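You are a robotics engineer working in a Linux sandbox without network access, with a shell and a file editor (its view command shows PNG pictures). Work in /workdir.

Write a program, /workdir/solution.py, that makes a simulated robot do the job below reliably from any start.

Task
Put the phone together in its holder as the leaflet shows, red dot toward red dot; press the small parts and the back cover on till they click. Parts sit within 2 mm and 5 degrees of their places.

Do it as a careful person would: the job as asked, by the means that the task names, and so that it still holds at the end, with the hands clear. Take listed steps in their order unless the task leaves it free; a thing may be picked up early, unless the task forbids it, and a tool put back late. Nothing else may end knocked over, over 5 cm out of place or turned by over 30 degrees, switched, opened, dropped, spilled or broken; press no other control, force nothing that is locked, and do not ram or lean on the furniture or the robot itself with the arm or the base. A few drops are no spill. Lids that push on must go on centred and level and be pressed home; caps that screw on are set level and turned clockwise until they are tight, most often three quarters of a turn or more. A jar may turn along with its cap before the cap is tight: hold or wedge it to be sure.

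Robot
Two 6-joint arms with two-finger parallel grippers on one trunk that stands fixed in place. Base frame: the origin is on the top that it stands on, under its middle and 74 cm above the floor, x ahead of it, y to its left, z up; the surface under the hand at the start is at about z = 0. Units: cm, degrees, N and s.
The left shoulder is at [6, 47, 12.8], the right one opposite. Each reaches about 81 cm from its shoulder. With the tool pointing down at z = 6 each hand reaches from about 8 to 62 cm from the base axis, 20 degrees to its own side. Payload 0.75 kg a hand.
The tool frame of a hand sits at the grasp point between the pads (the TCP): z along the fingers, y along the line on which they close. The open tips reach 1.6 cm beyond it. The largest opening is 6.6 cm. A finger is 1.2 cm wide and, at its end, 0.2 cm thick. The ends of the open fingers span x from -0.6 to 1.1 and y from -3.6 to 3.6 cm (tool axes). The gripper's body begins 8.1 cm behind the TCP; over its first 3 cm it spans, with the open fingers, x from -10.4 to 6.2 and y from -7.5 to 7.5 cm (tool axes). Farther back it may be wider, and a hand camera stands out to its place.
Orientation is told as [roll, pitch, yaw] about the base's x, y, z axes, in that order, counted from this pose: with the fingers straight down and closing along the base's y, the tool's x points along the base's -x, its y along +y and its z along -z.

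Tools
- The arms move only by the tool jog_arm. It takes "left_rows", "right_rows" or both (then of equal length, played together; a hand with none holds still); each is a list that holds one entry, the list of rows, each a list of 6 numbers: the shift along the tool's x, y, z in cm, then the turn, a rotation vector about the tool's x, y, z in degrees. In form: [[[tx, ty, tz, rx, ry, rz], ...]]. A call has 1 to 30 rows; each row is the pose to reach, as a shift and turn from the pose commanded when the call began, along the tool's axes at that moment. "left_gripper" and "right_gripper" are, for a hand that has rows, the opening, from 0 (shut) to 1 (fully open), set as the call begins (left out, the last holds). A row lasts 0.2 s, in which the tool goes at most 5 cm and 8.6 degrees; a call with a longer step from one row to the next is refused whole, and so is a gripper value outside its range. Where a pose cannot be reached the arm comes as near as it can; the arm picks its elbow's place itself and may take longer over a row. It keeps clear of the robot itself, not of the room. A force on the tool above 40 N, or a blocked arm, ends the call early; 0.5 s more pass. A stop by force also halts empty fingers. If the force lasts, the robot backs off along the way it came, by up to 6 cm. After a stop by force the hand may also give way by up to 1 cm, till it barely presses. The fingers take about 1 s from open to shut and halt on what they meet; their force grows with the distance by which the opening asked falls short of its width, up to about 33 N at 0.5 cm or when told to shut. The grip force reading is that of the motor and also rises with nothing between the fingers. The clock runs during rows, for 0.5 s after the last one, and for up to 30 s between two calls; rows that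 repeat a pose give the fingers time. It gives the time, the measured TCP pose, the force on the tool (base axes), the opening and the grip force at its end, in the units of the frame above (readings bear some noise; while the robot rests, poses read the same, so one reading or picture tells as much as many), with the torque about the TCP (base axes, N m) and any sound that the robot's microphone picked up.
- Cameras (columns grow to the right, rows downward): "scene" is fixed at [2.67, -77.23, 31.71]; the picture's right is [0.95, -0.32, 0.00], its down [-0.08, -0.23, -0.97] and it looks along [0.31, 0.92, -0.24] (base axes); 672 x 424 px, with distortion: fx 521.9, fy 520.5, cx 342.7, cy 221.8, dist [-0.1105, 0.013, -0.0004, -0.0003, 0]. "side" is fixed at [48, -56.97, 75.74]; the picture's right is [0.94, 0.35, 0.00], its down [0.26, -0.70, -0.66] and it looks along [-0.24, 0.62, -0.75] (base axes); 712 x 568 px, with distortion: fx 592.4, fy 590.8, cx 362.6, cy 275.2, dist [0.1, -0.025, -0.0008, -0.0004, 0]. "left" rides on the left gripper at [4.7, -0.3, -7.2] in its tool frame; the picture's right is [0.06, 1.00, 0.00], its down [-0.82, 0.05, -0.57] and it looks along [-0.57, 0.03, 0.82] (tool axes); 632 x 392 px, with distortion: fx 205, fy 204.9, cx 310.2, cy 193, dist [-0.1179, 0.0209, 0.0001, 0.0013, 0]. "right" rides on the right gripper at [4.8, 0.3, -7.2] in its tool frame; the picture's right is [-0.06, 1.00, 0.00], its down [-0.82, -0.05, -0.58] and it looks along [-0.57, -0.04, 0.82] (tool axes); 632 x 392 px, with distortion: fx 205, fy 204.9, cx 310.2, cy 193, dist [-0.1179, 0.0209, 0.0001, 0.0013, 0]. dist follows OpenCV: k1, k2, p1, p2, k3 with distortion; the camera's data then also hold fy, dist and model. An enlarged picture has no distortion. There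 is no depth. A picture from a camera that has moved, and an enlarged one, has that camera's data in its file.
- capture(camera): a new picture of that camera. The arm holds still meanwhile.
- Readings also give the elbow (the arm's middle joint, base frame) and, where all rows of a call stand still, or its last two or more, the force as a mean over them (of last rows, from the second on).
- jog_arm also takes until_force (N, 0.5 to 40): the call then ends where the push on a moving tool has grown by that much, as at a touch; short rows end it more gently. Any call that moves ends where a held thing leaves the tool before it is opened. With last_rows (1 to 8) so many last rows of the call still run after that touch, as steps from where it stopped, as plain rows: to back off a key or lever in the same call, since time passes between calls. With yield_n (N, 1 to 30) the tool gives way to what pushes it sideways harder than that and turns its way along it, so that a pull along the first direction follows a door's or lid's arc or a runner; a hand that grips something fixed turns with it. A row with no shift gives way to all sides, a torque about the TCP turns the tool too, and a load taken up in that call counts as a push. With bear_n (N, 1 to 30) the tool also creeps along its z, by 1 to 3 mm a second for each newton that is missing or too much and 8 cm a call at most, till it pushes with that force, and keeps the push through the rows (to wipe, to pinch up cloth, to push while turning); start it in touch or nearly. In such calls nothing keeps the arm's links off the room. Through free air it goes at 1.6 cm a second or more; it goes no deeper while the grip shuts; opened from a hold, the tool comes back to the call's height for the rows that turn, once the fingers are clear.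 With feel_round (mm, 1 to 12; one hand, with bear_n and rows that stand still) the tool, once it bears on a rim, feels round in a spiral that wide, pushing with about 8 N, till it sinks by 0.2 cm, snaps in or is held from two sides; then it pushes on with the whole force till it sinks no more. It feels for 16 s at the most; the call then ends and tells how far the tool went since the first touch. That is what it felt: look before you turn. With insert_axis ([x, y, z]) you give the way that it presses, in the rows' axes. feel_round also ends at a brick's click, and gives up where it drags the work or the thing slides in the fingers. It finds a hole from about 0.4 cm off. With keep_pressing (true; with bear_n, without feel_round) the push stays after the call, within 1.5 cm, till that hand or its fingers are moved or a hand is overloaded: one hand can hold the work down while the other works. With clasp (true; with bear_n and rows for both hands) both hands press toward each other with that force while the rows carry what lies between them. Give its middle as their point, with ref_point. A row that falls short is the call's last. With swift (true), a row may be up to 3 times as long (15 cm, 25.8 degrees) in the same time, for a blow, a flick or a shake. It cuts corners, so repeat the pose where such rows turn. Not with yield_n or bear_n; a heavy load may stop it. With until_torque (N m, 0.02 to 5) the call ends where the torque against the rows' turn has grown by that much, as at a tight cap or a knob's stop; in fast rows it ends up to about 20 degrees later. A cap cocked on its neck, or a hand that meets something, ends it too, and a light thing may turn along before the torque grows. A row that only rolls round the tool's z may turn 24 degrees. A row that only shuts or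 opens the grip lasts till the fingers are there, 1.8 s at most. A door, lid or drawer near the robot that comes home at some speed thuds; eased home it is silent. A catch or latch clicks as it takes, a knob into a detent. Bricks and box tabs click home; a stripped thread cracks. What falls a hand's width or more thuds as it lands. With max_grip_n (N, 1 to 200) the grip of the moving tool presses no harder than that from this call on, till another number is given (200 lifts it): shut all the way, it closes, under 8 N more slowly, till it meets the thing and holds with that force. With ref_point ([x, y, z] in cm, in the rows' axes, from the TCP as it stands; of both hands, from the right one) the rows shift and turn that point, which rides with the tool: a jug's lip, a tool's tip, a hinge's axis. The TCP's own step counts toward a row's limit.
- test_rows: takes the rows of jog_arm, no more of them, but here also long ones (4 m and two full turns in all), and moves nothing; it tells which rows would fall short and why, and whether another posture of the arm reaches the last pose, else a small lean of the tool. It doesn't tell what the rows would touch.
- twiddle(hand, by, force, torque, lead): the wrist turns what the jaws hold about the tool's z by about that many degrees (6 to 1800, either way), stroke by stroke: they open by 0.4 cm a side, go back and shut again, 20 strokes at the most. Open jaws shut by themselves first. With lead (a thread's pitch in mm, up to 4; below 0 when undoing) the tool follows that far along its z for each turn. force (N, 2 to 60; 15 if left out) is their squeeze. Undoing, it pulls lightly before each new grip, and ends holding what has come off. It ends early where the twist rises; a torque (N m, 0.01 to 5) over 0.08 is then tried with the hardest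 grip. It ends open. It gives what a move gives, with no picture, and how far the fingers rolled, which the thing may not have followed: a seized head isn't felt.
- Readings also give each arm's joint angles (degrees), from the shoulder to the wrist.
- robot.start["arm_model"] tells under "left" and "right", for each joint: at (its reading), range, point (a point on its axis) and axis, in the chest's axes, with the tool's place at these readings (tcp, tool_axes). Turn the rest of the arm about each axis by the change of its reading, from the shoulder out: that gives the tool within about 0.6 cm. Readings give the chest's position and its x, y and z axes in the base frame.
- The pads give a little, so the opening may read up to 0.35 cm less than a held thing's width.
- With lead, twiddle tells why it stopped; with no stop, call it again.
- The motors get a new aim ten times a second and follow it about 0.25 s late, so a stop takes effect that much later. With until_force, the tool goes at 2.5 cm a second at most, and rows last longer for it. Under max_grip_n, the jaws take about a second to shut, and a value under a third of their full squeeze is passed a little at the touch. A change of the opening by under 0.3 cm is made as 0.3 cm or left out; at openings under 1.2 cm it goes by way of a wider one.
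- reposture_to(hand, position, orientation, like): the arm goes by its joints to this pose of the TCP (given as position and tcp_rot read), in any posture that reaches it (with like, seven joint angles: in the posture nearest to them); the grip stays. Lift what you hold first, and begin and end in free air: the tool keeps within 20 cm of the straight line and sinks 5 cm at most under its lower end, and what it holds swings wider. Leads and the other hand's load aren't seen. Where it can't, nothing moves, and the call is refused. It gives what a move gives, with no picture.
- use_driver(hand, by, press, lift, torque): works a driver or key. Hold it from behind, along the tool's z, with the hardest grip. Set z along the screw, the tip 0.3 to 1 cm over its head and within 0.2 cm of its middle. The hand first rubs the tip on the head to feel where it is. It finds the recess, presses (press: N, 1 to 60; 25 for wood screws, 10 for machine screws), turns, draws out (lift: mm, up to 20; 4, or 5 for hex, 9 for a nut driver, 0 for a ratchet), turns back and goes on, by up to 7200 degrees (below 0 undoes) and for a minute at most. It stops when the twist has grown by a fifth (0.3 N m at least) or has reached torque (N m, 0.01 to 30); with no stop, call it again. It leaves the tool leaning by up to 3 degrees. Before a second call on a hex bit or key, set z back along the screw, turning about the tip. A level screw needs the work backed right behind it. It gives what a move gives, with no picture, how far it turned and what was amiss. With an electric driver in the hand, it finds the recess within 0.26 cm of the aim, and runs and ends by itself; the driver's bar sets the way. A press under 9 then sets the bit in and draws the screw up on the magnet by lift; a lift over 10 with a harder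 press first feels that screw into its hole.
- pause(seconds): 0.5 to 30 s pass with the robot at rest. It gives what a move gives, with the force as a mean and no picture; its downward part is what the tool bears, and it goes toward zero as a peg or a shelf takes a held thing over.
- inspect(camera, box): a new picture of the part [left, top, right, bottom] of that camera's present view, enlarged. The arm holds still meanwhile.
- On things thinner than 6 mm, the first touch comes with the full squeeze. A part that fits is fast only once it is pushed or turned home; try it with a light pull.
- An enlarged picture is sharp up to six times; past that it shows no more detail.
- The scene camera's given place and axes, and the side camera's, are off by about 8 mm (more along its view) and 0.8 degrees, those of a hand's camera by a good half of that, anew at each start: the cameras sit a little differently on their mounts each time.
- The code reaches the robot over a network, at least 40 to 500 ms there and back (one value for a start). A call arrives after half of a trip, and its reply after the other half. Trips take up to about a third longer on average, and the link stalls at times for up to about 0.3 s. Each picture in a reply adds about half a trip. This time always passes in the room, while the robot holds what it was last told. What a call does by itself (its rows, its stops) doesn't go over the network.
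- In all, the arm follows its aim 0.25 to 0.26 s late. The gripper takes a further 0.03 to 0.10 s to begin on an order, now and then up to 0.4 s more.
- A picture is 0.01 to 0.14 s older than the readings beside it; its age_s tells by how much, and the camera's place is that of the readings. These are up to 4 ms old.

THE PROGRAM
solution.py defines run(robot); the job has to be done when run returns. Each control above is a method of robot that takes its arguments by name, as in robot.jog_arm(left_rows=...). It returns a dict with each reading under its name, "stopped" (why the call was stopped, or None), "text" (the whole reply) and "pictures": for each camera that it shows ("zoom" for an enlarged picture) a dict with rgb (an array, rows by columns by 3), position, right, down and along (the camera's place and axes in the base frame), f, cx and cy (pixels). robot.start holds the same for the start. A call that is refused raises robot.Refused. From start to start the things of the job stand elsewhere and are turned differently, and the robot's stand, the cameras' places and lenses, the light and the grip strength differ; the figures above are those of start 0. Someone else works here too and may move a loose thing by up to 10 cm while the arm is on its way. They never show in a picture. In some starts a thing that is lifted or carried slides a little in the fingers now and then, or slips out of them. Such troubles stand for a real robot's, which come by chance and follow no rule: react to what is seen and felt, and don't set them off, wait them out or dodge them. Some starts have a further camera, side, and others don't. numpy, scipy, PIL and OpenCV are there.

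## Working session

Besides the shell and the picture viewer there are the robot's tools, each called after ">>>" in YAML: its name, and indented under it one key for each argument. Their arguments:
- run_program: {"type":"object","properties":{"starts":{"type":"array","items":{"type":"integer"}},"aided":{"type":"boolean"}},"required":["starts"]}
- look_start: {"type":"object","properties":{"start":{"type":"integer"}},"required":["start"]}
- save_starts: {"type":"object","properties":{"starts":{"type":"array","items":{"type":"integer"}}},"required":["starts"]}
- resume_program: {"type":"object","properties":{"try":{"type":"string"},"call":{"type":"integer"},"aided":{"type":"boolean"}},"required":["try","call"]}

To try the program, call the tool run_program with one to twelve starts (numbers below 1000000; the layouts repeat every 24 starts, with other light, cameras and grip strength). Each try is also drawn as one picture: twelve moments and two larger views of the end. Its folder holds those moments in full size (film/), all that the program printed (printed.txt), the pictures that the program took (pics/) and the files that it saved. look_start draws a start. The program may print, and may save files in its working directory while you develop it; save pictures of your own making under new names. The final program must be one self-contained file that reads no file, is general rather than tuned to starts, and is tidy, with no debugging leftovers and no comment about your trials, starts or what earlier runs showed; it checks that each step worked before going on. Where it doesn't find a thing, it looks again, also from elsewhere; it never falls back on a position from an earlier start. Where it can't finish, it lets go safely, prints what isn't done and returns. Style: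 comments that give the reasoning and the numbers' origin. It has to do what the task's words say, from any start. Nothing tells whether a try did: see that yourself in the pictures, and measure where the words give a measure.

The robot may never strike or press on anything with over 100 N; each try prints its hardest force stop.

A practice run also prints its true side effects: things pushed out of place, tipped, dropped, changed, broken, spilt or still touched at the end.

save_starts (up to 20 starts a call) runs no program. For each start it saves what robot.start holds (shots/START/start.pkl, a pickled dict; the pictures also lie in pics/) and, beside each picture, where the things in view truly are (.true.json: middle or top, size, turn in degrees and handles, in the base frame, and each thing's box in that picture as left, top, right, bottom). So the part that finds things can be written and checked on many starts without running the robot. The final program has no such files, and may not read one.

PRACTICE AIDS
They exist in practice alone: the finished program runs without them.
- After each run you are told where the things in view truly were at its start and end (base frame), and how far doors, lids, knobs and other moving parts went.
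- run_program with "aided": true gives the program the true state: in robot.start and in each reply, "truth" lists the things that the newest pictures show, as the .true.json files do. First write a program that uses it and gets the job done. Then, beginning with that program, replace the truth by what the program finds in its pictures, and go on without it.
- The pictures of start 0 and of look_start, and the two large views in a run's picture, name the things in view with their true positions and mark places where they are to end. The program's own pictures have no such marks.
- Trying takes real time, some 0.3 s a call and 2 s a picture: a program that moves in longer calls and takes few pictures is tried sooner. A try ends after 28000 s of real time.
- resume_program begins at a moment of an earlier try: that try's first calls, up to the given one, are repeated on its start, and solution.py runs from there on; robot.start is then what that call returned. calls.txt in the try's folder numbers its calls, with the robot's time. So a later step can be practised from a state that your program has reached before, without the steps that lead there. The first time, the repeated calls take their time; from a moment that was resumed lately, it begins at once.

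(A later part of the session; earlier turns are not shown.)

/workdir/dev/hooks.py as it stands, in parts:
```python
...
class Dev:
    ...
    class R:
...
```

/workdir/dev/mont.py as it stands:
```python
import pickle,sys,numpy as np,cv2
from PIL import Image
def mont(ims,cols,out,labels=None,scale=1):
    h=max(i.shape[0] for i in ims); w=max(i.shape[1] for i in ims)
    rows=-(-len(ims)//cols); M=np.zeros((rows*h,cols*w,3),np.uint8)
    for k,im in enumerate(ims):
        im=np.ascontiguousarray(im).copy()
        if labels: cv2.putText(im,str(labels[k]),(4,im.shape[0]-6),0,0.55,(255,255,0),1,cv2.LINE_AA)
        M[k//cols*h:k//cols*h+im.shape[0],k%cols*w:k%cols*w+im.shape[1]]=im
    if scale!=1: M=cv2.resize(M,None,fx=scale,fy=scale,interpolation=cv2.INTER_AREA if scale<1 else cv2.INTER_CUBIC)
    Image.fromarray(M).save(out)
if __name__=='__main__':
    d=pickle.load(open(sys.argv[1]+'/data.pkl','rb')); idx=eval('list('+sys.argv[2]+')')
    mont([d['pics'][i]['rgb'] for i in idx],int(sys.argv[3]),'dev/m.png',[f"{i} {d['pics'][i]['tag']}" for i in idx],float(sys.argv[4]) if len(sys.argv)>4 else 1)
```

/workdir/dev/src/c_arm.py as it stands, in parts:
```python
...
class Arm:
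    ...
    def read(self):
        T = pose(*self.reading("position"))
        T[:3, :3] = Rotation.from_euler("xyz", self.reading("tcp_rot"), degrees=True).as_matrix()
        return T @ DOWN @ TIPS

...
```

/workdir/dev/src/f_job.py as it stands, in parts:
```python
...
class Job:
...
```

```bash
cd /workdir/dev && cat src/f_job.py hooks.py r1.py mk3.py ov.py
```

```text
# ---------------------------------------------------------------- the job

TRANSIT = 7.0  # height of the fingertips on the way: well over the holder with all on it
LEVEL_DOUBT = [0.3, 0.3, 0.001, 0.01, 0.01, 3]


class Job:
    def __init__(self, robot):
        self.link = Link(robot)
        self.arms = {side: Arm(self.link, side) for side in BOARDS}
        self.things = {"holder": Thing("holder", HOLDER)}
        for side, size in BOARDS.items():
            self.things[side] = Thing(side, board(*size))
        for step in STEPS:
            self.things[step.name] = Thing(step.name, SHAPES[step.name], self.things[step.board],
                                           pose(*step.slot, PEDESTAL))

    def on(self, site):
        return [thing for thing in self.things.values() if thing.site is site]

    def bodies(self, site):
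        return [thing.body for thing in self.on(site)]

    # ---- looking

    def survey(self, arm, site):
        """Finds a board or the holder from high above."""
        holder = site.name == "holder"
        size, height, side = ((15.3, 7.7), PAD, 0) if holder else (BOARDS[site.name], 0.4, arm.sign)
        for x, y in ((24, 3), (16, 0), (32, 6)) if holder else ((24, 24), (15, 24), (32, 30), (22, 38)):
            arm.travel(pose(x, y * arm.sign, 26 if holder else 30))
            view, old = arm.picture(), site.local
            rough = likeliest_place(view, *size, height, side)[1]
            found = []
            for flip in range(0, 360, 90 if abs(size[0] - size[1]) < 2 else 180):
                site.local = rough @ pose(yaw=flip)
                for bodies, reaches in (([site], (12, 8, 5, 3)), (self.on(site), (4, 3, 2))):
                    move, share = fit([view], [thing.body for thing in bodies], view.pose,
                                      [1, 1, 1, 4, 4, 4], reaches)
                    site.local = move @ site.local
                # The holder's ends differ by the red dot alone.
                dot = view.colours(view.project(apply(site.local, [[[8.7, 0, 0.87]]])))[0, 0] @ RED
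                found.append((dot if holder else share, share, site.local))
            _, share, seen = max(found, key=lambda candidate: candidate[0])
            site.local = old
            if share > 0.55:
                if old is None or not holder:
                    # What tilts the site in the picture is the hand's own error.
                    hand = pose(*arm.pose[:3, 3])
                    upright = twist([0, 0, 0, *np.degrees(np.cross(seen[:3, 2], [0, 0, 1]))])
                    level = hand @ upright @ inv(hand) @ seen
                    site.local = pose(*level[:2, 3], 0, yaw_of(level))
                arm.correct([view], seen @ inv(site.local), site)
                return
        raise Trouble(f"the {site.name} {'was' if holder else 'board was'} not found")

    def locate(self, arm, site):
        """Measures the hand's pose from the whole picture, after a long move."""
        view, found = arm.picture(), []
        held = self.bodies(arm)
        for x, y in ((0, 0), (1, 0), (-1, 0), (0, 1), (0, -1)):
            bodies = [(shape, pose(x, y) @ T) for shape, T in self.bodies(site)]
            move, share = fit([view], bodies, arm.pose, [1, 1, 0.5, 1.5, 1.5, 1.5], (14, 10, 7, 5, 3, 2), held)
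            found.append((share, move @ pose(x, y)))
            if share > 0.8:
                break
        share, move = max(found, key=lambda candidate: candidate[0])
        if share < 0.5:
            return False
        arm.correct([view], move, site)
        return True

    def look(self, arm, site, close=None):
        """Measures the hand's pose finely from the things near it; close is looked at enlarged."""
        views = [arm.picture(rectangle(arm.pose @ pose(-2), 5, 8))]
        if close is not None:
            views.append(arm.picture(close))
        held = self.bodies(arm)
        for part, reaches in ((views[:1], (12, 8, 5, 3)), (views, (5, 3, 2, 2))):
            move, share = fit(part, self.bodies(site), arm.pose, [0.3, 0.3, 0.3, 0.6, 0.6, 0.6], reaches, held)
            if share < 0.35:
                raise Trouble(f"the {arm.side} hand lost sight of the {site.name}")
            arm.correct(part, move, site)
            for view in views[len(part):]:
                view.pose = inv(move) @ view.pose
        return views

    def measure(self, arm, views, thing, doubt=LEVEL_DOUBT, reaches=(20, 12, 7, 4, 2, 2)):
        """Refines a thing's pose from views whose own poses are known; returns how well it fits."""
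        if thing.base is arm:
            views = [view.seen_from(arm.pose @ arm.mount) for view in views]
            others = []
        else:
            others = [other.body for other in self.on(thing.site) + self.on(arm) if other is not thing]
        move, share = fit(views, [thing.body], thing.pose, doubt, reaches, others)
        if share > 0.5:
            thing.put(thing.base, move @ thing.pose)
        return share

    # ---- moving

    def park(self, arm):
        if arm.pose[2, 3] < TRANSIT:
            arm.travel(pose(z=TRANSIT - arm.pose[2, 3]) @ arm.pose)
        arm.travel(pose(28, 42 * arm.sign, 22), 4)

    def approach(self, arm, site, goal, opening=None):
        """Brings the hand over goal at the height for transit and finds out where it is."""
        for other in self.arms.values():
            if other is not arm and other.pose[1, 3] * other.sign < 38:
                self.park(other)
        if arm.pose[2, 3] < TRANSIT - 1:
            arm.travel(pose(z=TRANSIT - arm.pose[2, 3]) @ arm.pose, 1.5)
        arm.recall(site)
        arm.travel(pose(z=TRANSIT - goal[2, 3]) @ goal, opening=opening)
        return self.locate(arm, site)

    def grip_for(self, arm, step):
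        """The hand's pose in the part's frame, leaning as far as its seat calls for."""
        seat = self.things[step.seat].pose @ pose(*step.place)
        x, y, z, yaw = step.grip
        arm.recall(self.things["holder"])
        grip = min((pose(x, y, z, yaw + flip) for flip in (0, 180)), key=lambda G: abs(arm.wound(seat @ G)))
        lean = arm.lean_for(pose(z=1) @ seat @ grip, [0, 1, 0], EASY_STRETCH)
        # The finger's lowest corner is what must not touch, so that is what keeps the height.
        low = -np.sign(lean[2, 0]) * 0.5
        return grip @ pose(0.3 * low * min(1, tilt_of(lean) / 10)) @ pose(low * (1 - lean[0, 0]), 0, abs(low * lean[2, 0])) @ lean

    def pick(self, arm, step):
        part = self.things[step.name]
        site, grip = part.site, self.grip_for(arm, step)
        opening = min(FULL_OPENING, step.width + 1.2)
        if not self.approach(arm, site, part.pose @ grip, opening):
            raise Trouble("board lost")
        arm.travel(pose(z=1.8) @ part.pose @ grip, 1.5)
        share = self.measure(arm, self.look(arm, site, part.corners(0.5)), part)
        if share < 0.5:
            raise Trouble("part lost")
        top = part.shape.far[:, 2].max() - step.grip[2]
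        tight = opening - step.width < 0.5
        arm.travel(pose(z=top + 0.3) @ part.pose @ grip, 0.7)
        self.look(arm, site, part.corners(0.5))
        if tight:
            arm.settle(pose(z=top + 0.1) @ part.pose @ grip, 0.04, 0.06)
            self.look(arm, site, part.corners(0.5))
            for height in np.arange(top - 0.05, 0.05, -0.15):
                arm.settle(pose(z=height) @ part.pose @ grip, 0.05, 0.06, 8)
        arm.settle(part.pose @ grip, 0.06, 0.03)
        self.look(arm, site, part.corners(0.5))
        arm.settle(part.pose @ grip, 0.08, 0.035)
        arm.grip(0, max_grip_n=15)
        views = self.look(arm, site, part.corners(0.5))
        self.measure(arm, views, part, [0.2, 0.2, 0.02, 0.5, 0.5, 2])
        part.put(arm, inv(views[-1].pose @ inv(arm.mount) @ inv(arm.pose)) @ part.pose)
        arm.travel(pose(z=2.5) @ arm.pose, 0.7)
        return self.measure(arm, [arm.picture(part.corners(0.5))], part, [0.1, 0.05, 0.05, 1, 2, 1])

    def place(self, arm, step):
        part, seat, holder = self.things[step.name], self.things[step.seat], self.things["holder"]

        def hand_for(height):
            return seat.pose @ pose(*step.place) @ pose(z=height) @ inv(part.local)

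        if not self.approach(arm, holder, hand_for(0)):
            raise Trouble("holder lost")
        corners = [apply(inv(part.local), [x, y, 0])[2] for x in (-0.5, 0.5) for y in (-step.width / 2, step.width / 2)]
        release = max(0.03, step.ledge - min(corners))
        for height, stride in ((release + 1.5, 1.5), (release + 0.6, 0.5)):
            arm.travel(hand_for(height), stride)
            views = self.look(arm, holder, part.corners(1.0))
            self.measure(arm, views, part, [0.1, 0.05, 0.03, 0.5, 1, 0.5], (8, 5, 3, 2))
        arm.settle(hand_for(release + 0.3), 0.05, 0.08)
        self.look(arm, holder, part.corners(1.0))
        arm.settle(hand_for(release + 0.15), 0.04, 0.05)
        arm.settle(hand_for(release), 0.025, 0.04, 24)
        self.look(arm, holder, part.corners(1.0))
        arm.settle(hand_for(release), 0.03, 0.04)
        arm.grip(min(FULL_OPENING, step.width + 0.45))
        part.base, part.local = seat, pose(*step.place)
        self.look(arm, holder, part.corners(1.0))
        start = arm.pose
        for height in (0.15, 0.3):
            arm.settle(pose(z=height) @ start, 0.1, 0.08, 5)
        arm.travel(pose(z=2.5) @ start, 0.7, FULL_OPENING)
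        return self.measure(arm, self.look(arm, holder, part.corners(0.7)), part, [0.1, 0.1, 0.05, 2, 2, 2])

    def prepare(self):
        for arm in self.arms.values():
            arm.reposture(pose(28, 42 * arm.sign, 22))
            if not arm.calibrate():
                raise Trouble(f"the {arm.side} camera does not see its fingers")
        for side, arm in self.arms.items():
            self.survey(arm, self.things[side])
            self.survey(arm, self.things["holder"])
            self.park(arm)


# ======== development hooks
import pickle, base64, os, sys, traceback, zlib
np.set_printoptions(precision=2, suppress=True, linewidth=200)
class Dev:
    calls = 0; pics = 0; log = None; job = None; seen = []; raw = []
def note(*a):
    if Dev.log is None: Dev.log = open('log.txt', 'w')
    print(f'[{Dev.calls} {Dev.job.link.reading["time_s"]:.0f}s]' if Dev.job else '', *a, file=Dev.log, flush=True)
_call = Link.call
def call(self, control, **k):
    r = _call(self, control, **k); Dev.calls += 1
    extra = [l for l in r['text'].split('\n') if not l.startswith(('left', 'right', 'chest', 'time_s'))]
    if control != 'inspect' and (extra or r.get('stopped')): note('   REPLY', control, r.get('stopped'), extra, [k for k in r if not k.startswith(('left', 'right', 'chest', 'time_s', 'text', 'stopped'))])
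    return r
Link.call = call
def overlay(view, bodies, others, tag):
    im = np.clip(view.rgb, 0, 255).astype('u1').copy(); clean = im.copy()
    p, a, c = view.edges(bodies, others)
    if len(p):
        px, n = view.across(p, a); off, st = view.steps(px, n, c, 3)
        for q, o, s in zip(px, off, st):
            cv2.circle(im, (int(q[0] * 16), int(q[1] * 16)), 12, (0, 255, 0) if abs(o) < 1 and s > GRAIN else (255, 0, 255), -1, cv2.LINE_AA, 4)
    cv2.putText(im, f'{Dev.pics} c{Dev.calls} {tag}', (4, im.shape[0] - 6), 0, .5, (255, 255, 0), 1, cv2.LINE_AA)
    os.makedirs('ov', exist_ok=True); cv2.imwrite(f'ov/{Dev.pics:04d}.jpg', im[..., ::-1], [1, 88]); Dev.pics += 1
    return Dev.pics - 1
_fit = fit
def fit(views, bodies, pivot, doubt, reaches, others=()):
    move, share = _fit(views, bodies, pivot, doubt, reaches, others)
    Dev.last = (views, [(s, move @ T) for s, T in bodies], others, share, untwist(inv(pivot) @ move @ pivot)); return move, share
def wrapm(cls, name, after):
    f = getattr(cls, name)
    def g(self, *a, **k):
        c = Dev.calls; r = f(self, *a, **k); after(self, r, Dev.calls - c, *a, **k); return r
    setattr(cls, name, g)
def after_look(job, r, n, arm, site, *a, **k):
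    ids = [overlay(v, job.bodies(site), job.bodies(arm), 'look') for v in r]
    note('  look', arm.side, site.name, ids, 'share %.2f' % Dev.last[3], 'shift', arm.shift, 'turn', untwist(arm.turn)[3:], 'tips z %.2f' % arm.pose[2, 3])
def after_locate(job, r, n, arm, site, *a, **k):
    note('  locate', arm.side, site.name, r, overlay(Dev.last[0][0], job.bodies(site), job.bodies(arm), 'locate') if site.local is not None else '', 'share %.2f' % Dev.last[3], 'shift', arm.shift, 'turn', untwist(arm.turn)[3:])
def after_measure(job, r, n, arm, views, thing, *a, **k):
    v, b, o, s, m = Dev.last
    note('  measure', thing.name, 'in', getattr(thing.base, 'name', 'hand'), overlay(v[-1], b, o, 'measure'), 'share %.2f' % s, 'move', m, 'local', untwist(inv(thing.local)) if thing.base is arm else untwist(thing.local))
def after_settle(arm, r, n, goal, *a, **k):
    note('  settle', r, n, 'calls', a, 'z %.2f' % goal[2, 3], 'miss', arm.pose[:3, 3] - goal[:3, 3], untwist(inv(goal) @ arm.pose)[3:].round(1), 'F', arm.reading('contact_force'))
def after_grip(arm, r, n, *a, **k): note('  grip', a, k, arm.reading('opening'), arm.reading('gripper_force'), 'F', arm.reading('contact_force'))
wrapm(Job, 'look', after_look); wrapm(Job, 'locate', after_locate); wrapm(Job, 'survey', after_locate); wrapm(Job, 'measure', after_measure)
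wrapm(Arm, 'settle', after_settle); wrapm(Arm, 'grip', after_grip)
def checkpoint(job, tag):
    A = {s: {k: getattr(a, k) for k in ('mount', 'given_mount', 'shift', 'turn', 'errors', 'command')} for s, a in job.arms.items()}
    T = {n: (None if t.base is None else t.base.name if isinstance(t.base, Thing) else '@' + t.base.side, t.local) for n, t in job.things.items()}
    st = getattr(job.link.robot, 'start0', job.link.robot.start)
    start = {k: v for k, v in st.items() if k not in ('pictures', 'truth')}; start['pictures'] = {s: {k: (v if k != 'rgb' else np.zeros(v.shape[:2] + (0,))) for k, v in st['pictures'][s].items()} for s in job.arms}
    pickle.dump(dict(A=A, T=T, start=start, calls=Dev.calls), open(f'cp_{Dev.calls}.pkl', 'wb')); note('== checkpoint', Dev.calls, tag)
def begin(robot):
    if RESUME is None:
        Dev.job = Job(robot); return Dev.job
    c = pickle.loads(zlib.decompress(base64.b64decode(RESUME)))
    class R:
        start = start0 = c['start']; Refused = robot.Refused
        def __getattr__(s, k): return getattr(robot, k)
    job = Dev.job = Job(R()); Dev.calls = c['calls']
    job.link.reading = robot.start if 'left_position' in robot.start else None
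    if job.link.reading is None: job.link.call('pause', seconds=0.5)
    for s, a in job.arms.items(): a.__dict__.update(c['A'][s])
    for n, (b, l) in c['T'].items(): job.things[n].base = None if b is None else job.arms[b[1:]] if b[0] == '@' else job.things[b]; job.things[n].local = l
    return job
def run(robot):
    job=begin(robot); job.prepare(); checkpoint(job,'prepared')
    # stiffness: shut tips on the pad
    a=job.arms['left']; H=job.things['holder']; rec=[]
    for x in(-4,5):
        G=H.pose@pose(x,0,PAD); job.approach(a,H,G,0); a.travel(pose(z=1.5)@G); job.look(a,H); a.settle(pose(z=.3)@G,.1,.1); job.look(a,H)
        for k in range(16):
            a.play([pose(z=-.2)@a.command]); q=a.joints; rec.append((a.chain.solve(a.command,q),q,a.chain.forward(q),dict(job.link.reading)))
            note('   press',a.pose[:3,3]-G[:3,3],a.reading('contact_force'),(rec[-1][0]-q))
            if a.reading('contact_force')[2]>28: break
        job.look(a,H); a.travel(pose(z=2)@G,.7)
    pickle.dump(rec,open('rec.pkl','wb'))
    for step in STEPS[:2]:
        a=job.arms[step.board]; checkpoint(job,'pick '+step.name); note('picked',job.pick(a,step)); checkpoint(job,'place '+step.name); note('placed',job.place(a,step))
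    checkpoint(job,'end')
import sys,glob,base64,zlib
# usage: mk3.py main.py [checkpoint]
s=''.join(open(f).read() for f in sorted(glob.glob('/workdir/dev/src/*.py')))
if len(sys.argv)>1:
    s+=open('/workdir/dev/hooks.py').read()
    s+='RESUME = %r\n'%(base64.b64encode(zlib.compress(open(sys.argv[2],'rb').read())).decode() if len(sys.argv)>2 else None)
    s+=open('/workdir/dev/'+sys.argv[1]).read()
compile(s,'s','exec'); open('/workdir/solution.py','w').write(s)
import sys,glob,cv2,numpy as np
from mont import mont
run=glob.glob(f'/workdir/runs/{sys.argv[1]}*')[0]
ims=[cv2.imread(f'{run}/ov/{i:04d}.jpg')[...,::-1] for i in eval('list(['+sys.argv[2]+'])')]
mont(ims,int(sys.argv[3]) if len(sys.argv)>3 else 2,'/workdir/dev/m.png',None,float(sys.argv[4]) if len(sys.argv)>4 else 1)
```

View /workdir/start0/pics/000_side.png

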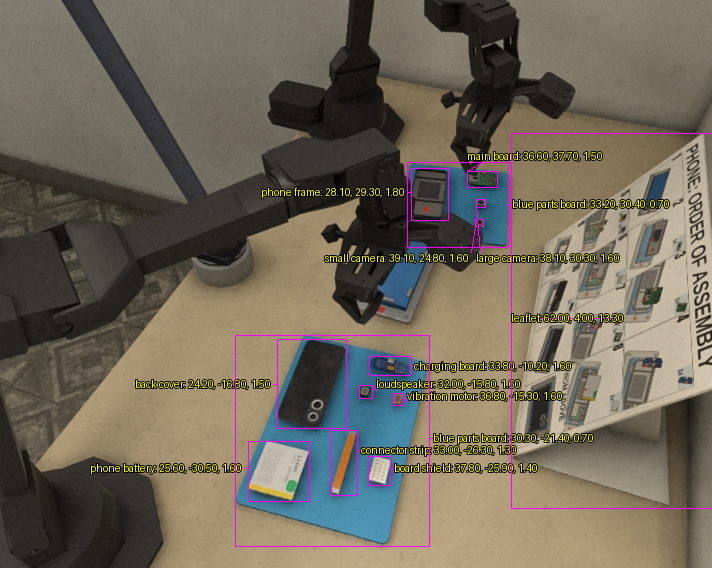

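```bash
cd /workdir/dev && python3 - <<'E'
s=open('hooks.py').read()
s=s.replace("st = getattr(job.link.robot, 'start0', job.link.robot.start)","st = Dev.start")
s=s.replace("        Dev.job = Job(robot); return Dev.job","        Dev.start = robot.start; Dev.job = Job(robot); return Dev.job")
s=s.replace("    job = Dev.job = Job(R());","    Dev.start = c['start']; job = Dev.job = Job(R());")
open('hooks.py','w').write(s)
E
python3 mk3.py r1.py; ls /workdir/runs | tail -3; cat /workdir/runs/027*/log.txt | head -30
```

```text
025_start0
026_start0
027_start0
[2 3s]   grip (6.6,) {} 6.61 0.1 F [2.2, -0.8, 1.1]
[4 4s]   grip (6.6,) {} 6.61 0.1 F [1.8, -1.6, 0.5]
[7 8s]   grip (6.6,) {} 6.61 0.0 F [2.1, 0.9, 1.6]
[9 10s]   grip (6.6,) {} 6.61 0.1 F [1.6, 1.7, 1.6]
[12 12s]   locate left left None 0 share 0.23 shift [-0.   -0.    0.01] turn [ 2.23 -3.11  0.  ]
[14 15s]   locate left holder None 1 share 0.86 shift [-0.   -0.   -0.36] turn [ 0.69 -3.89  0.06]
[17 20s]   locate right right None 2 share 0.35 shift [-0.    0.   -0.03] turn [-0.56 -1.43 -0.  ]
[19 23s]   locate right holder None 3 share 0.86 shift [0.01 0.72 0.26] turn [-1.28 -1.5   2.24]
```

>>> run_program:
  starts: [0]

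```text
start 0: the program crashed; ended at 221 s after 115 calls; force stops 0; side effects: sp frame is still touched; picture: runs/028_start0/film.png
truly, at the start (base frame, cm): phone frame middle [28.1, 29.3, 1.8], turned -79.0 degrees; main board middle [36.6, 37.7, 1.5], turned -79.0 degrees; charging board middle [33.8, -10.2, 1.6], turned -84.0 degrees; phone battery middle [25.6, -30.5, 1.6], turned -84.0 degrees; large camera middle [38.1, 30.3, 1.6], turned -79.0 degrees; small camera middle [39.1, 24.8, 1.6], turned -79.0 degrees; loudspeaker middle [32.0, -15.8, 1.6], turned -84.0 degrees; vibration motor middle [36.8, -15.3, 1.6], turned -84.0 degrees; board shield middle [37.8, -25.9, 1.4], turned -84.0 degrees; connector strip middle [33.0, -26.3, 1.3], turned -84.0 degrees; back cover middle [24.2, -16.8, 1.5], turned -84.0 degrees; blue parts board middle [30.3, -21.4, 0.7], turned -84.0 degrees; blue parts board middle [33.2, 30.4, 0.7], turned -79.0 degrees; leaflet middle [62.0, 4.0, 13.3], turned -87.0 degrees
truly, at the end (base frame, cm): phone frame middle [30.0, 8.6, 2.9], turned -90.0 degrees; main board middle [36.7, 37.7, 1.5], turned -79.0 degrees; charging board middle [33.8, -10.2, 1.6], turned -84.0 degrees; phone battery middle [25.6, -30.5, 1.6], turned -84.0 degrees; large camera middle [38.1, 30.3, 1.6], turned -79.0 degrees; small camera middle [39.1, 24.8, 1.6], turned -79.0 degrees; loudspeaker middle [32.0, -15.8, 1.6], turned -84.0 degrees; vibration motor middle [36.8, -15.3, 1.6], turned -84.0 degrees; board shield middle [37.8, -25.9, 1.4], turned -84.0 degrees; connector strip middle [33.0, -26.3, 1.3], turned -84.0 degrees; back cover middle [24.2, -16.8, 1.5], turned -84.0 degrees; blue parts board middle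 [33.2, 30.4, 0.7], turned -79.0 degrees; blue parts board middle [30.3, -21.4, 0.7], turned -84.0 degrees; leaflet middle [62.0, 4.0, 13.3], turned -87.0 degrees
Traceback (most recent call last):
  File "solution.py", line 1000, in run
    a=job.arms[step.board]; checkpoint(job,'pick '+step.name); note('picked',job.pick(a,step)); checkpoint(job,'place '+step.name); note('placed',job.place(a,step))
                                                                                                                                                  ~~~~~~~~~^^^^^^^^
  File "solution.py", line 892, in place
    views = self.look(arm, holder, part.corners(1.0))
  File "solution.py", line 952, in g
    c = Dev.calls; r = f(self, *a, **k); after(self, r, Dev.calls - c, *a, **k); return r
                       ~^^^^^^^^^^^^^^^
  File "solution.py", line 804, in look
    raise Trouble(f"the {arm.side} hand lost sight of the {site.name}")
<run_path>.Trouble: the left hand lost sight of the holder
```

```bash
cd /workdir/runs/028*; cat log.txt | cut -c1-230
```

```text
[2 3s]   grip (6.6,) {} 6.61 0.0 F [2.7, -1.3, 1.1]
[4 4s]   grip (6.6,) {} 6.61 0.1 F [1.8, -1.6, 0.5]
[7 8s]   grip (6.6,) {} 6.61 0.0 F [2.2, 0.9, 1.4]
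[9 10s]   grip (6.6,) {} 6.61 0.1 F [1.7, 1.6, 1.4]
[12 12s]   locate left left None 0 share 0.23 shift [-0.   -0.    0.03] turn [ 2.23 -3.1   0.  ]
[14 15s]   locate left holder None 1 share 0.86 shift [-0.   -0.   -0.36] turn [ 0.57 -4.18  0.07]
[17 20s]   locate right right None 2 share 0.33 shift [-0.    0.   -0.03] turn [-0.56 -1.43 -0.  ]
[19 23s]   locate right holder None 3 share 0.87 shift [0.15 0.77 0.26] turn [-1.38 -1.38  2.22]
[20 26s] == checkpoint 20 prepared
[22 30s]   locate left holder True 4 share 0.80 shift [-0.09  0.26 -0.34] turn [ 1.12 -3.57 -2.68]
[24 31s]   look left holder [5] share 0.81 shift [-0.11  0.15 -0.34] turn [ 1.04 -3.36 -3.1 ] tips z 3.27
[29 49s]   settle True 5 calls (0.1, 0.1) z 2.30 miss [ 0.06 -0.03 -0.  ] [ 0.   0.2 -0.1] F [-0.1, -1.8, 0.3]
[30 49s]   look left holder [6] share 0.80 shift [-0.11  0.11 -0.3 ] turn [ 1.12 -3.3  -3.25] tips z 2.34
[31 50s]    press [ 0.14 -0.19  0.32] [0.9, -1.3, 0.8] [ 0.01 -1.03 -0.19 -0.07  0.14 -0.03]
[32 51s]    press [ 0.18 -0.24  0.31] [0.7, -1.1, 0.5] [ 0.02 -0.83 -0.08 -0.09  0.06 -0.02]
[33 52s]    press [ 0.21 -0.23  0.21] [0.0, -1.0, 0.6] [ 0.09 -0.7  -0.09 -0.14  0.01 -0.02]
[34 53s]    press [ 0.21 -0.22  0.19] [0.4, -1.6, 0.6] [ 0.1  -0.52  0.02 -0.13 -0.27 -0.04]
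[35 54s]    press [ 0.22 -0.26  0.12] [0.6, -1.1, 1.5] [ 0.01 -0.34  0.03  0.01 -0.26 -0.2 ]
[36 55s]    press [ 0.21 -0.26  0.11] [-0.7, -0.1, 11.1] [ 0.02 -0.11  0.07 -0.04 -0.45 -0.17]
[37 56s]    press [ 0.21 -0.26  0.11] [-0.9, 0.6, 11.7] [ 0.02  0.08  0.21 -0.03 -0.78 -0.2 ]
[38 57s]    press [ 0.21 -0.27  0.1 ] [-2.7, 2.5, 14.2] [ 0.03  0.38  0.14 -0.04 -0.79 -0.19]
[39 58s]    press [ 0.21 -0.26  0.1 ] [-2.7, 3.4, 16.1] [ 0.06  0.64  0.17 -0.09 -0.99 -0.14]
[40 59s]    press [ 0.21 -0.26  0.1 ] [-2.7, 4.2, 18.6] [ 0.04  0.91  0.18 -0.04 -1.13 -0.19]
[41 60s]    press [ 0.21 -0.26  0.09] [-4.4, 6.5, 22.6] [ 0.01  1.19  0.17  0.01 -1.26 -0.26]
[42 60s]    press [ 0.21 -0.26  0.08] [-5.1, 8.4, 27.2] [ 0.01  1.38  0.29  0.02 -1.57 -0.28]
[43 62s]    press [ 0.21 -0.26  0.08] [-6.5, 9.3, 30.1] [ 0.01  1.58  0.41  0.03 -1.89 -0.31]
[44 62s]   look left holder [7] share 0.78 shift [-0.1   0.12 -0.26] turn [ 1.14 -3.42 -3.24] tips z 2.12
[48 67s]   locate left holder True 8 share 0.94 shift [ 0.22  0.04 -0.47] turn [ 2.53 -3.65 -2.19]
[50 68s]   look left holder [9] share 0.99 shift [ 0.16  0.05 -0.49] turn [ 2.48 -3.58 -2.56] tips z 3.41
[52 76s]   settle True 2 calls (0.1, 0.1) z 2.30 miss [-0.02 -0.01 -0.09] [-0.1  0.3 -0.1] F [1.1, -1.0, -0.2]
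[53 76s]   look left holder [10] share 0.98 shift [ 0.15  0.08 -0.48] turn [ 2.45 -3.55 -2.67] tips z 2.21
[54 78s]    press [-0.02 -0.01  0.22] [1.7, 0.0, -0.6] [-0.03 -1.18 -0.62 -0.07 -0.06  0.08]
[55 79s]    press [ 0.04 -0.11  0.22] [1.3, -1.7, 0.2] [-0.   -1.05 -0.45 -0.11 -0.05  0.12]
[56 80s]    press [ 0.12 -0.18  0.22] [1.4, -1.6, -0.5] [ 0.03 -0.93 -0.25 -0.1  -0.15  0.14]
[57 80s]    press [ 0.13 -0.25  0.2 ] [0.1, -1.1, 0.9] [-0.   -0.78 -0.14 -0.09 -0.17  0.1 ]
[58 81s]    press [ 0.14 -0.24  0.06] [0.5, -2.0, 3.4] [-0.01 -0.64 -0.26 -0.04 -0.05 -0.02]
[59 82s]    press [ 0.14 -0.24  0.06] [0.5, 0.0, 5.6] [-0.01 -0.5  -0.1  -0.03 -0.35 -0.05]
[60 83s]    press [ 0.14 -0.24  0.06] [-1.1, 0.1, 9.9] [-0.01 -0.36  0.06 -0.02 -0.65 -0.07]
[61 84s]    press [ 0.14 -0.24  0.05] [-1.2, 1.8, 12.4] [-0.01 -0.22  0.2  -0.01 -0.94 -0.1 ]
[62 85s]    press [ 0.13 -0.25  0.05] [-1.7, 1.9, 14.6] [-0.   -0.    0.23 -0.05 -1.09 -0.09]
[63 86s]    press [ 0.14 -0.25  0.05] [-2.6, 5.8, 15.7] [-0.02  0.23  0.23  0.01 -1.19 -0.14]
[64 87s]    press [ 0.14 -0.25  0.05] [-2.9, 4.5, 17.8] [-0.    0.44  0.27 -0.03 -1.35 -0.12]
[65 88s]    press [ 0.14 -0.25  0.05] [-3.4, 5.7, 19.7] [-0.02  0.68  0.27  0.02 -1.46 -0.08]
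[66 89s]    press [ 0.14 -0.26  0.05] [-3.9, 6.7, 20.3] [-0.01  0.89  0.3  -0.02 -1.62 -0.05]
[67 90s]    press [ 0.13 -0.25  0.05] [-4.3, 8.6, 23.6] [ 0.01  1.13  0.29 -0.06 -1.75 -0.04]
[68 91s]    press [ 0.13 -0.25  0.05] [-5.1, 8.3, 24.4] [ 0.01  1.29  0.43 -0.05 -2.05 -0.06]
[69 92s]    press [ 0.13 -0.25  0.05] [-6.3, 10.2, 26.6] [ 0.02  1.51  0.45 -0.09 -2.2  -0.04]
[70 92s]   look left holder [11] share 0.97 shift [ 0.15  0.07 -0.47] turn [ 2.52 -3.57 -2.67] tips z 2.06
[71 94s] == checkpoint 71 pick frame
[74 98s]   locate left left True 12 share 0.96 shift [-0.51  0.39 -0.19] turn [ 3.22 -2.3  -3.08]
[77 100s]   look left left [13, 14] share 0.98 shift [-0.59  0.37 -0.22] turn [ 3.07 -2.19 -3.45] tips z 3.69
[77 100s]   measure frame in left 15 share 0.98 move [ 0.   -0.   -0.   -0.   -0.   -0.07] local [ 0.05 -5.2   1.4  -0.   -0.   -0.07]
[80 102s]   look left left [16, 17] share 0.99 shift [-0.61  0.34 -0.16] turn [ 2.97 -2.12 -3.6 ] tips z 2.43
[83 113s]   settle True 3 calls (0.04, 0.06) z 2.28 miss [-0.01  0.04  0.01] [ 0.  -0.1  0. ] F [0.0, 0.6, -1.2]
[85 113s]   look left left [18, 19] share 0.85 shift [-0.77  0.3  -0.19] turn [ 3.05 -2.4  -3.33] tips z 2.26
[86 121s]   settle True 1 calls (0.05, 0.06, 8) z 2.13 miss [-0.01 -0.    0.02] [ 0.7 -0.1  0. ] F [-1.4, 0.8, 1.4]
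[92 161s]   settle True 6 calls (0.05, 0.06, 8) z 1.98 miss [ 0.03 -0.02 -0.01] [ 0.8 -0.2 -0.4] F [-0.2, -0.7, 1.2]
[97 195s]   settle True 5 calls (0.06, 0.03) z 1.88 miss [ 0.01 -0.03  0.02] [ 0.2 -0.2 -0.1] F [-0.4, -1.1, 1.2]
[99 195s]   look left left [20, 21] share 0.87 shift [-0.96  0.29 -0.2 ] turn [ 2.91 -2.09 -3.5 ] tips z 1.89
[101 209s]   settle True 2 calls (0.08, 0.035) z 1.88 miss [ 0.07 -0.02 -0.01] [ 0.4 -0.1  0.1] F [-0.5, -1.2, -1.6]
[102 210s]   grip (0,) {'max_grip_n': 15} 6.35 12.6 F [1.5, -1.3, 0.3]
[104 210s]   look left left [22, 23] share 0.92 shift [-1.09  0.22 -0.22] turn [ 3.02 -2.62 -3.69] tips z 1.90
[104 210s]   measure frame in left 24 share 1.00 move [-0.   -0.    0.    0.24  0.04  0.03] local [ 0.04 -5.2   1.4   0.24  0.04 -0.03]
[106 213s]   measure frame in hand 25 share 0.99 move [-0.    0.01 -0.    0.02 -0.03  0.01] local [-0.01  0.01  0.46  0.53 -0.13 -0.2 ]
[106 213s] picked 0.994328922495274
[106 213s] == checkpoint 106 place frame
[109 216s]   locate left holder True 26 share 1.00 shift [-0.85  0.07 -0.47] turn [ 2.37 -3.57 -2.34]
[112 218s]   look left holder [27, 28] share 0.81 shift [-0.76  0.07 -0.2 ] turn [ 1.89 -3.65 -2.54] tips z 4.13
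[112 218s]   measure frame in hand 29 share 0.99 move [-0.   -0.   -0.    0.04  0.04 -0.  ] local [-0.01  0.01  0.47  0.48 -0.17 -0.2 ]
```

```bash
cd /workdir/dev; python3 ov.py 028 "16,18,20,22,25,26,27,28" 2 1; ls /workdir/runs/028*/pics | tail -5
```

```text
137_zoom.png
140_zoom.json
140_zoom.png
141_zoom.json
141_zoom.png
```

View /workdir/dev/m.png

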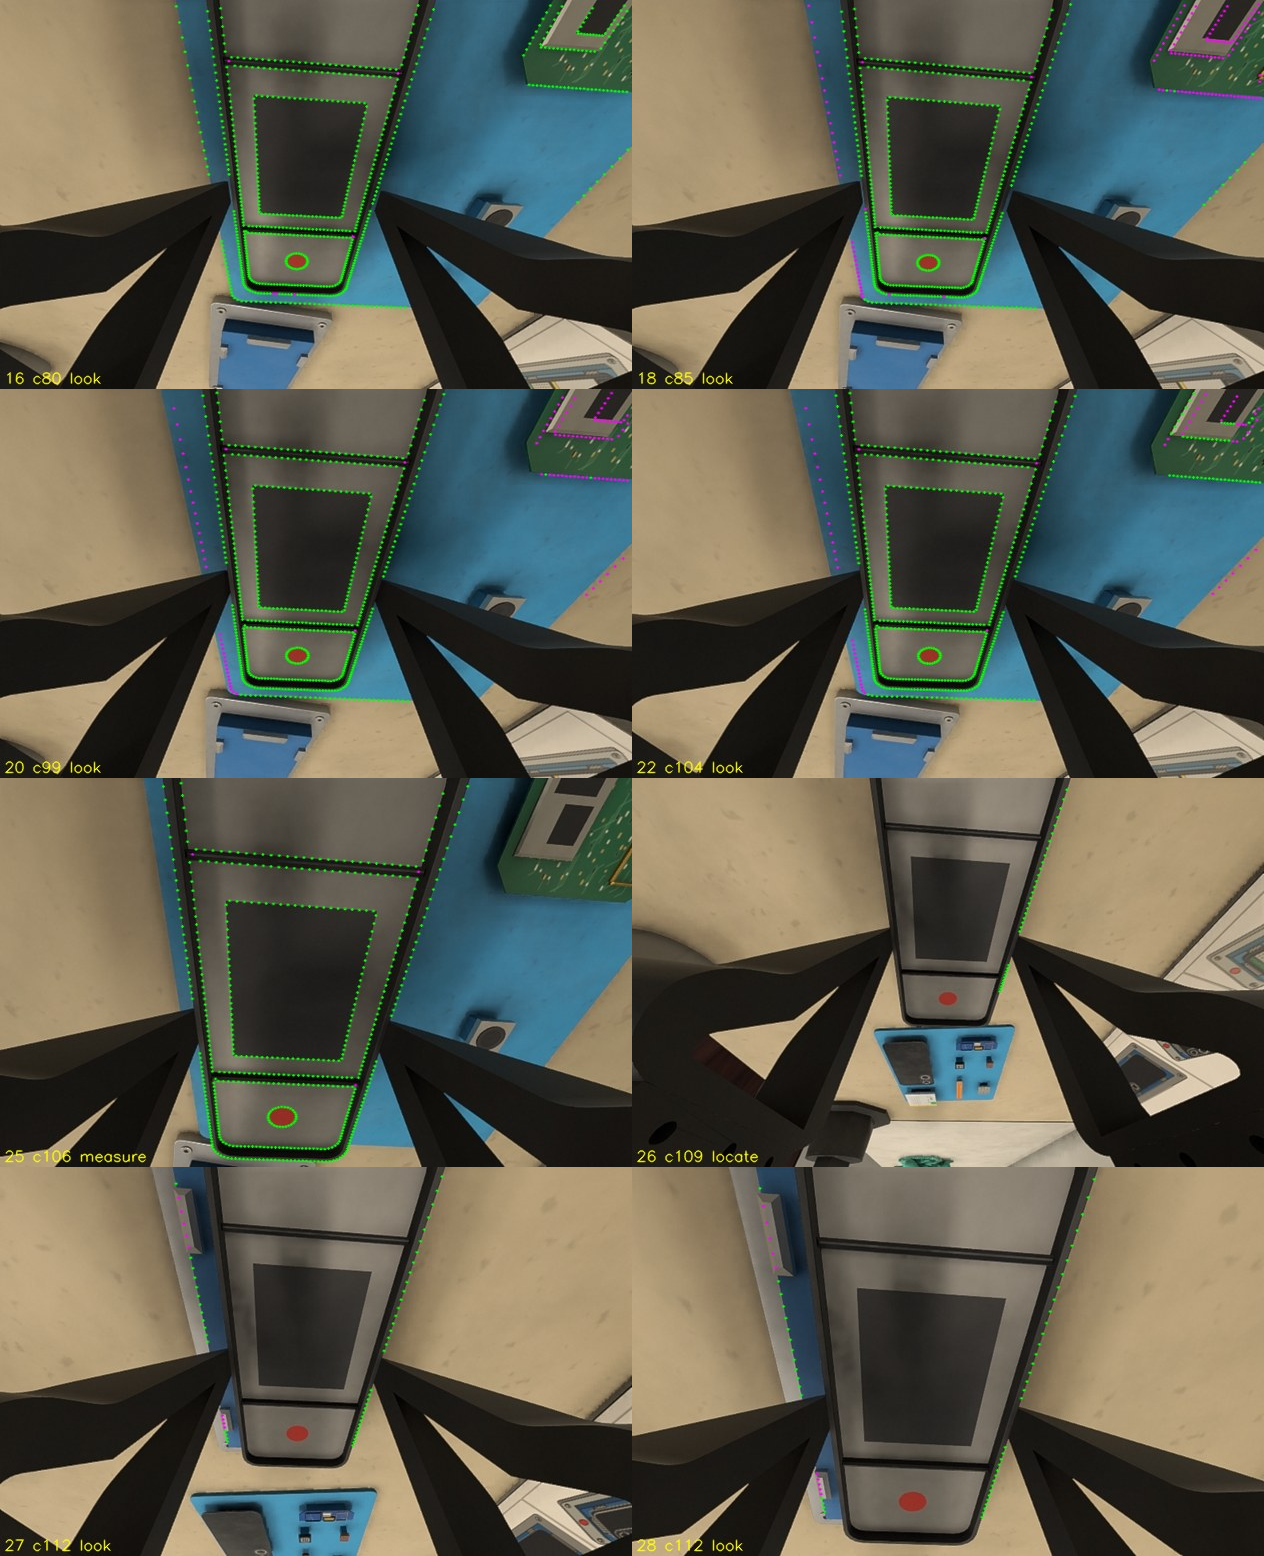

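```bash
cd /workdir/dev; python3 ov.py 028 "5,7,9,11" 2 1; cat > k.py <<'E'
import pickle,numpy as np,glob
np.set_printoptions(precision=2,suppress=True,linewidth=200)
rec=pickle.load(open(glob.glob('/workdir/runs/028*/rec.pkl')[0],'rb'))
D=[];T=[]
for c,q,(H,S),r in rec:
    F=np.array(r['left_contact_force']); M=np.array(r['left_torque'])*100
    tcp=np.array(r['left_position']); M=M+np.cross(tcp-H[:3,3],F)
    tau=-(np.degrees(S[:3].T@F)+S[3:].T@M)/100
    D.append(c-q);T.append(tau); print(c-q,tau)
D=np.array(D);T=np.array(T)
for j in range(6): print(j,np.polyfit(D[:,j],T[:,j],1),np.corrcoef(D[:,j],T[:,j])[0,1])
E
python3 k.py | tail -22
```

```text
[-0.03 -1.18 -0.62 -0.07 -0.06  0.08] [ 0.75 -0.29  0.02  0.3   0.11 -0.01]
[-0.   -1.05 -0.45 -0.11 -0.05  0.12] [0.17 0.25 0.68 0.05 0.39 0.01]
[ 0.03 -0.93 -0.25 -0.1  -0.15  0.14] [ 0.26 -0.15  0.42  0.05  0.34 -0.03]
[-0.   -0.78 -0.14 -0.09 -0.17  0.1 ] [-0.17  0.45  0.49 -0.07  0.13 -0.04]
[-0.01 -0.64 -0.26 -0.04 -0.05 -0.02] [-0.21  1.73  1.46 -0.16  0.29 -0.04]
[-0.01 -0.5  -0.1  -0.03 -0.35 -0.05] [ 0.26  2.7   1.57  0.01 -0.02 -0.05]
[-0.01 -0.36  0.06 -0.02 -0.65 -0.07] [-0.42  4.57  2.35 -0.25 -0.36 -0.06]
[-0.01 -0.22  0.2  -0.01 -0.94 -0.1 ] [-0.09  5.65  2.56 -0.06 -0.68 -0.04]
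[-0.   -0.    0.23 -0.05 -1.09 -0.09] [-0.26  6.68  3.05 -0.23 -0.76 -0.06]
[-0.02  0.23  0.23  0.01 -1.19 -0.14] [ 0.2   6.82  2.12  0.03 -1.57 -0.03]
[-0.    0.44  0.27 -0.03 -1.35 -0.12] [-0.18  7.9   2.97 -0.16 -1.41 -0.08]
[-0.02  0.68  0.27  0.02 -1.46 -0.08] [-0.08  8.7   3.1  -0.14 -1.67 -0.12]
[-0.01  0.89  0.3  -0.02 -1.62 -0.05] [-0.07  8.9   2.92 -0.14 -1.88 -0.12]
[ 0.01  1.13  0.29 -0.06 -1.75 -0.04] [ 0.22 10.25  3.17 -0.04 -2.34 -0.15]
[ 0.01  1.29  0.43 -0.05 -2.05 -0.06] [-0.24 10.66  3.39 -0.22 -2.34 -0.11]
[ 0.02  1.51  0.45 -0.09 -2.2  -0.04] [-0.32 11.45  3.22 -0.25 -2.87 -0.12]
0 [-2.78 -0.01] -0.3349037710065849
1 [4.43 4.55] 0.9588655284546678
2 [3.83 1.73] 0.8760578009620057
3 [-0.37 -0.12] -0.14513528991444571
4 [1.46 0.39] 0.9735493905909467
5 [-0.02 -0.05] -0.04120063295328811
```

View /workdir/dev/m.png

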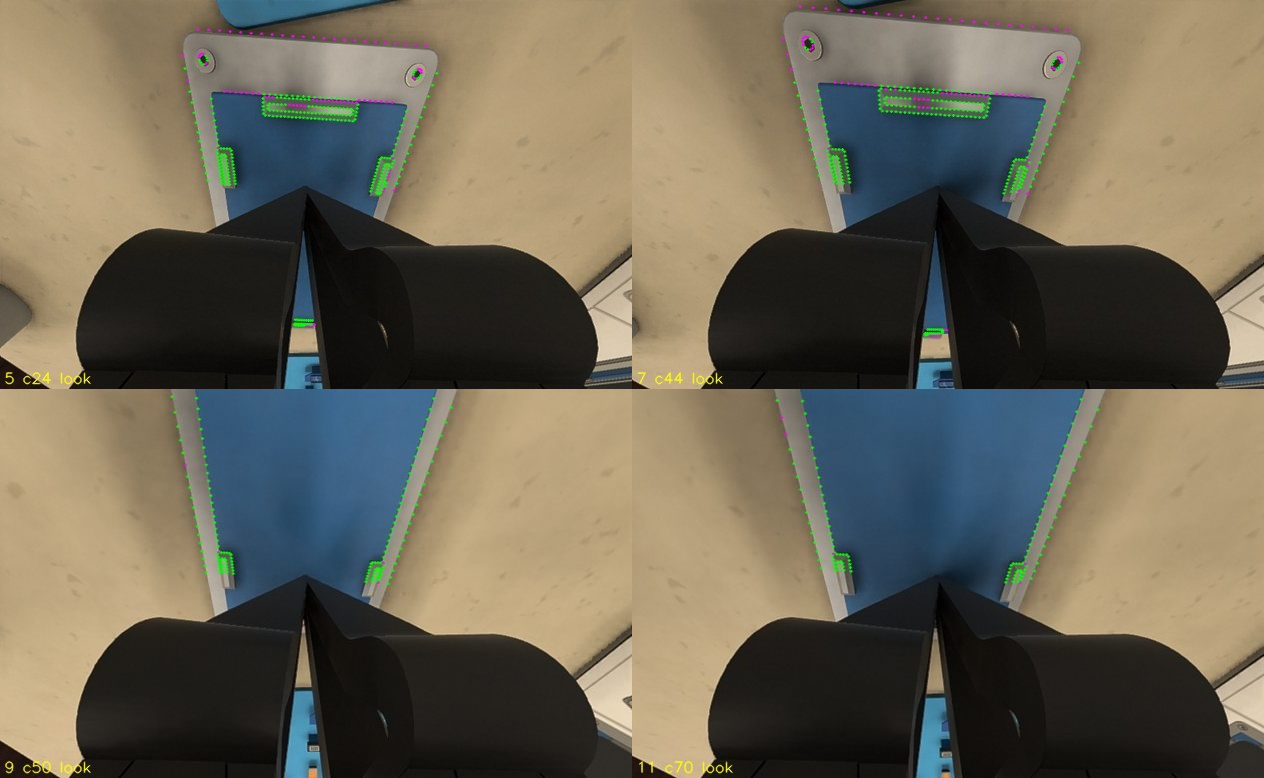

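```bash
cd /workdir/dev; python3 - <<'E'
import cv2,glob
r=glob.glob('/workdir/runs/028*')[0]
im=cv2.imread(r+'/ov/0007.jpg')[0:210,130:470]
cv2.imwrite('m.png',cv2.resize(im,None,fx=3.5,fy=3.5,interpolation=cv2.INTER_CUBIC))
E
cat params.json | tr -d '\n ' | cut -c1-1500
```

```text
{"h.z":1.9860759396192345,"h.base":0.8672582952130502,"h.top":2.5430749414680407,"h.l":15.320912355297814,"h.w":7.730286024563845,"h.dx":8.625884780624526,"h.dd":1.2773500281318912,"h.bl":19.11306337585247,"h.bw":10.332043185121835,"h.bz":0.7904042801415718,"h.sx":8.676599756529022,"h.sy":4.285199099328342,"h.sd":0.31868296744348545,"h.sz":1.0003385713338389,"h.px":4.7911031619207485,"h.py":3.5305662483478026,"h.pl":1.8033606497732912,"h.pw":0.6178962657652259,"h.pz":2.336338564749653,"h.ex":7.325473647996517,"h.el":3.5971308692189212,"h.ptl":1.4000034911387307,"h.ptw":0.21537256808123245,"h.etl":3.1937772253613663,"b.r":0.8562385688803148,"b.f":0.18369593526183214,"b.z":0.39541988654574467,"f.z":0.7705909543242976,"f.floor":0.21320486793452148,"f.l":14.042405690453096,"f.w":6.412797719123933,"f.r":0.9485746925004165,"f.px":-1.1044422046382423,"f.pl":5.00593921295673,"f.pw":4.2041204289695395,"f.dx":4.606372304683561,"f.dd":1.2899434032329262,"f.il":13.581571001305523,"f.iw":5.954438822141264,"f.ir":0.7352520987071305,"f.r0":-4.512013406570497,"f.rw":0.19950328509591755,"f.rz":0.5401944124203979,"f.r1":2.2997363148071743,"m.z":0.0622118167661031,"m.bz":0.23442364549381686,"m.l":4.288959127524438,"m.w":5.85215719833277,"m.f":0.027429617023961954,"m.c1x":-0.9450528124930067,"m.c1y":-1.6552357455062412,"m.c1l":1.2982153907305853,"m.c1w":1.2993561713114483,"m.c2x":0.3542636372660503,"m.c2y":-1.3564188232451828,"m.c2l":0.9010299676321172,"m.c2w":0.9010843110885115,"m.gx":-1.629720
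```

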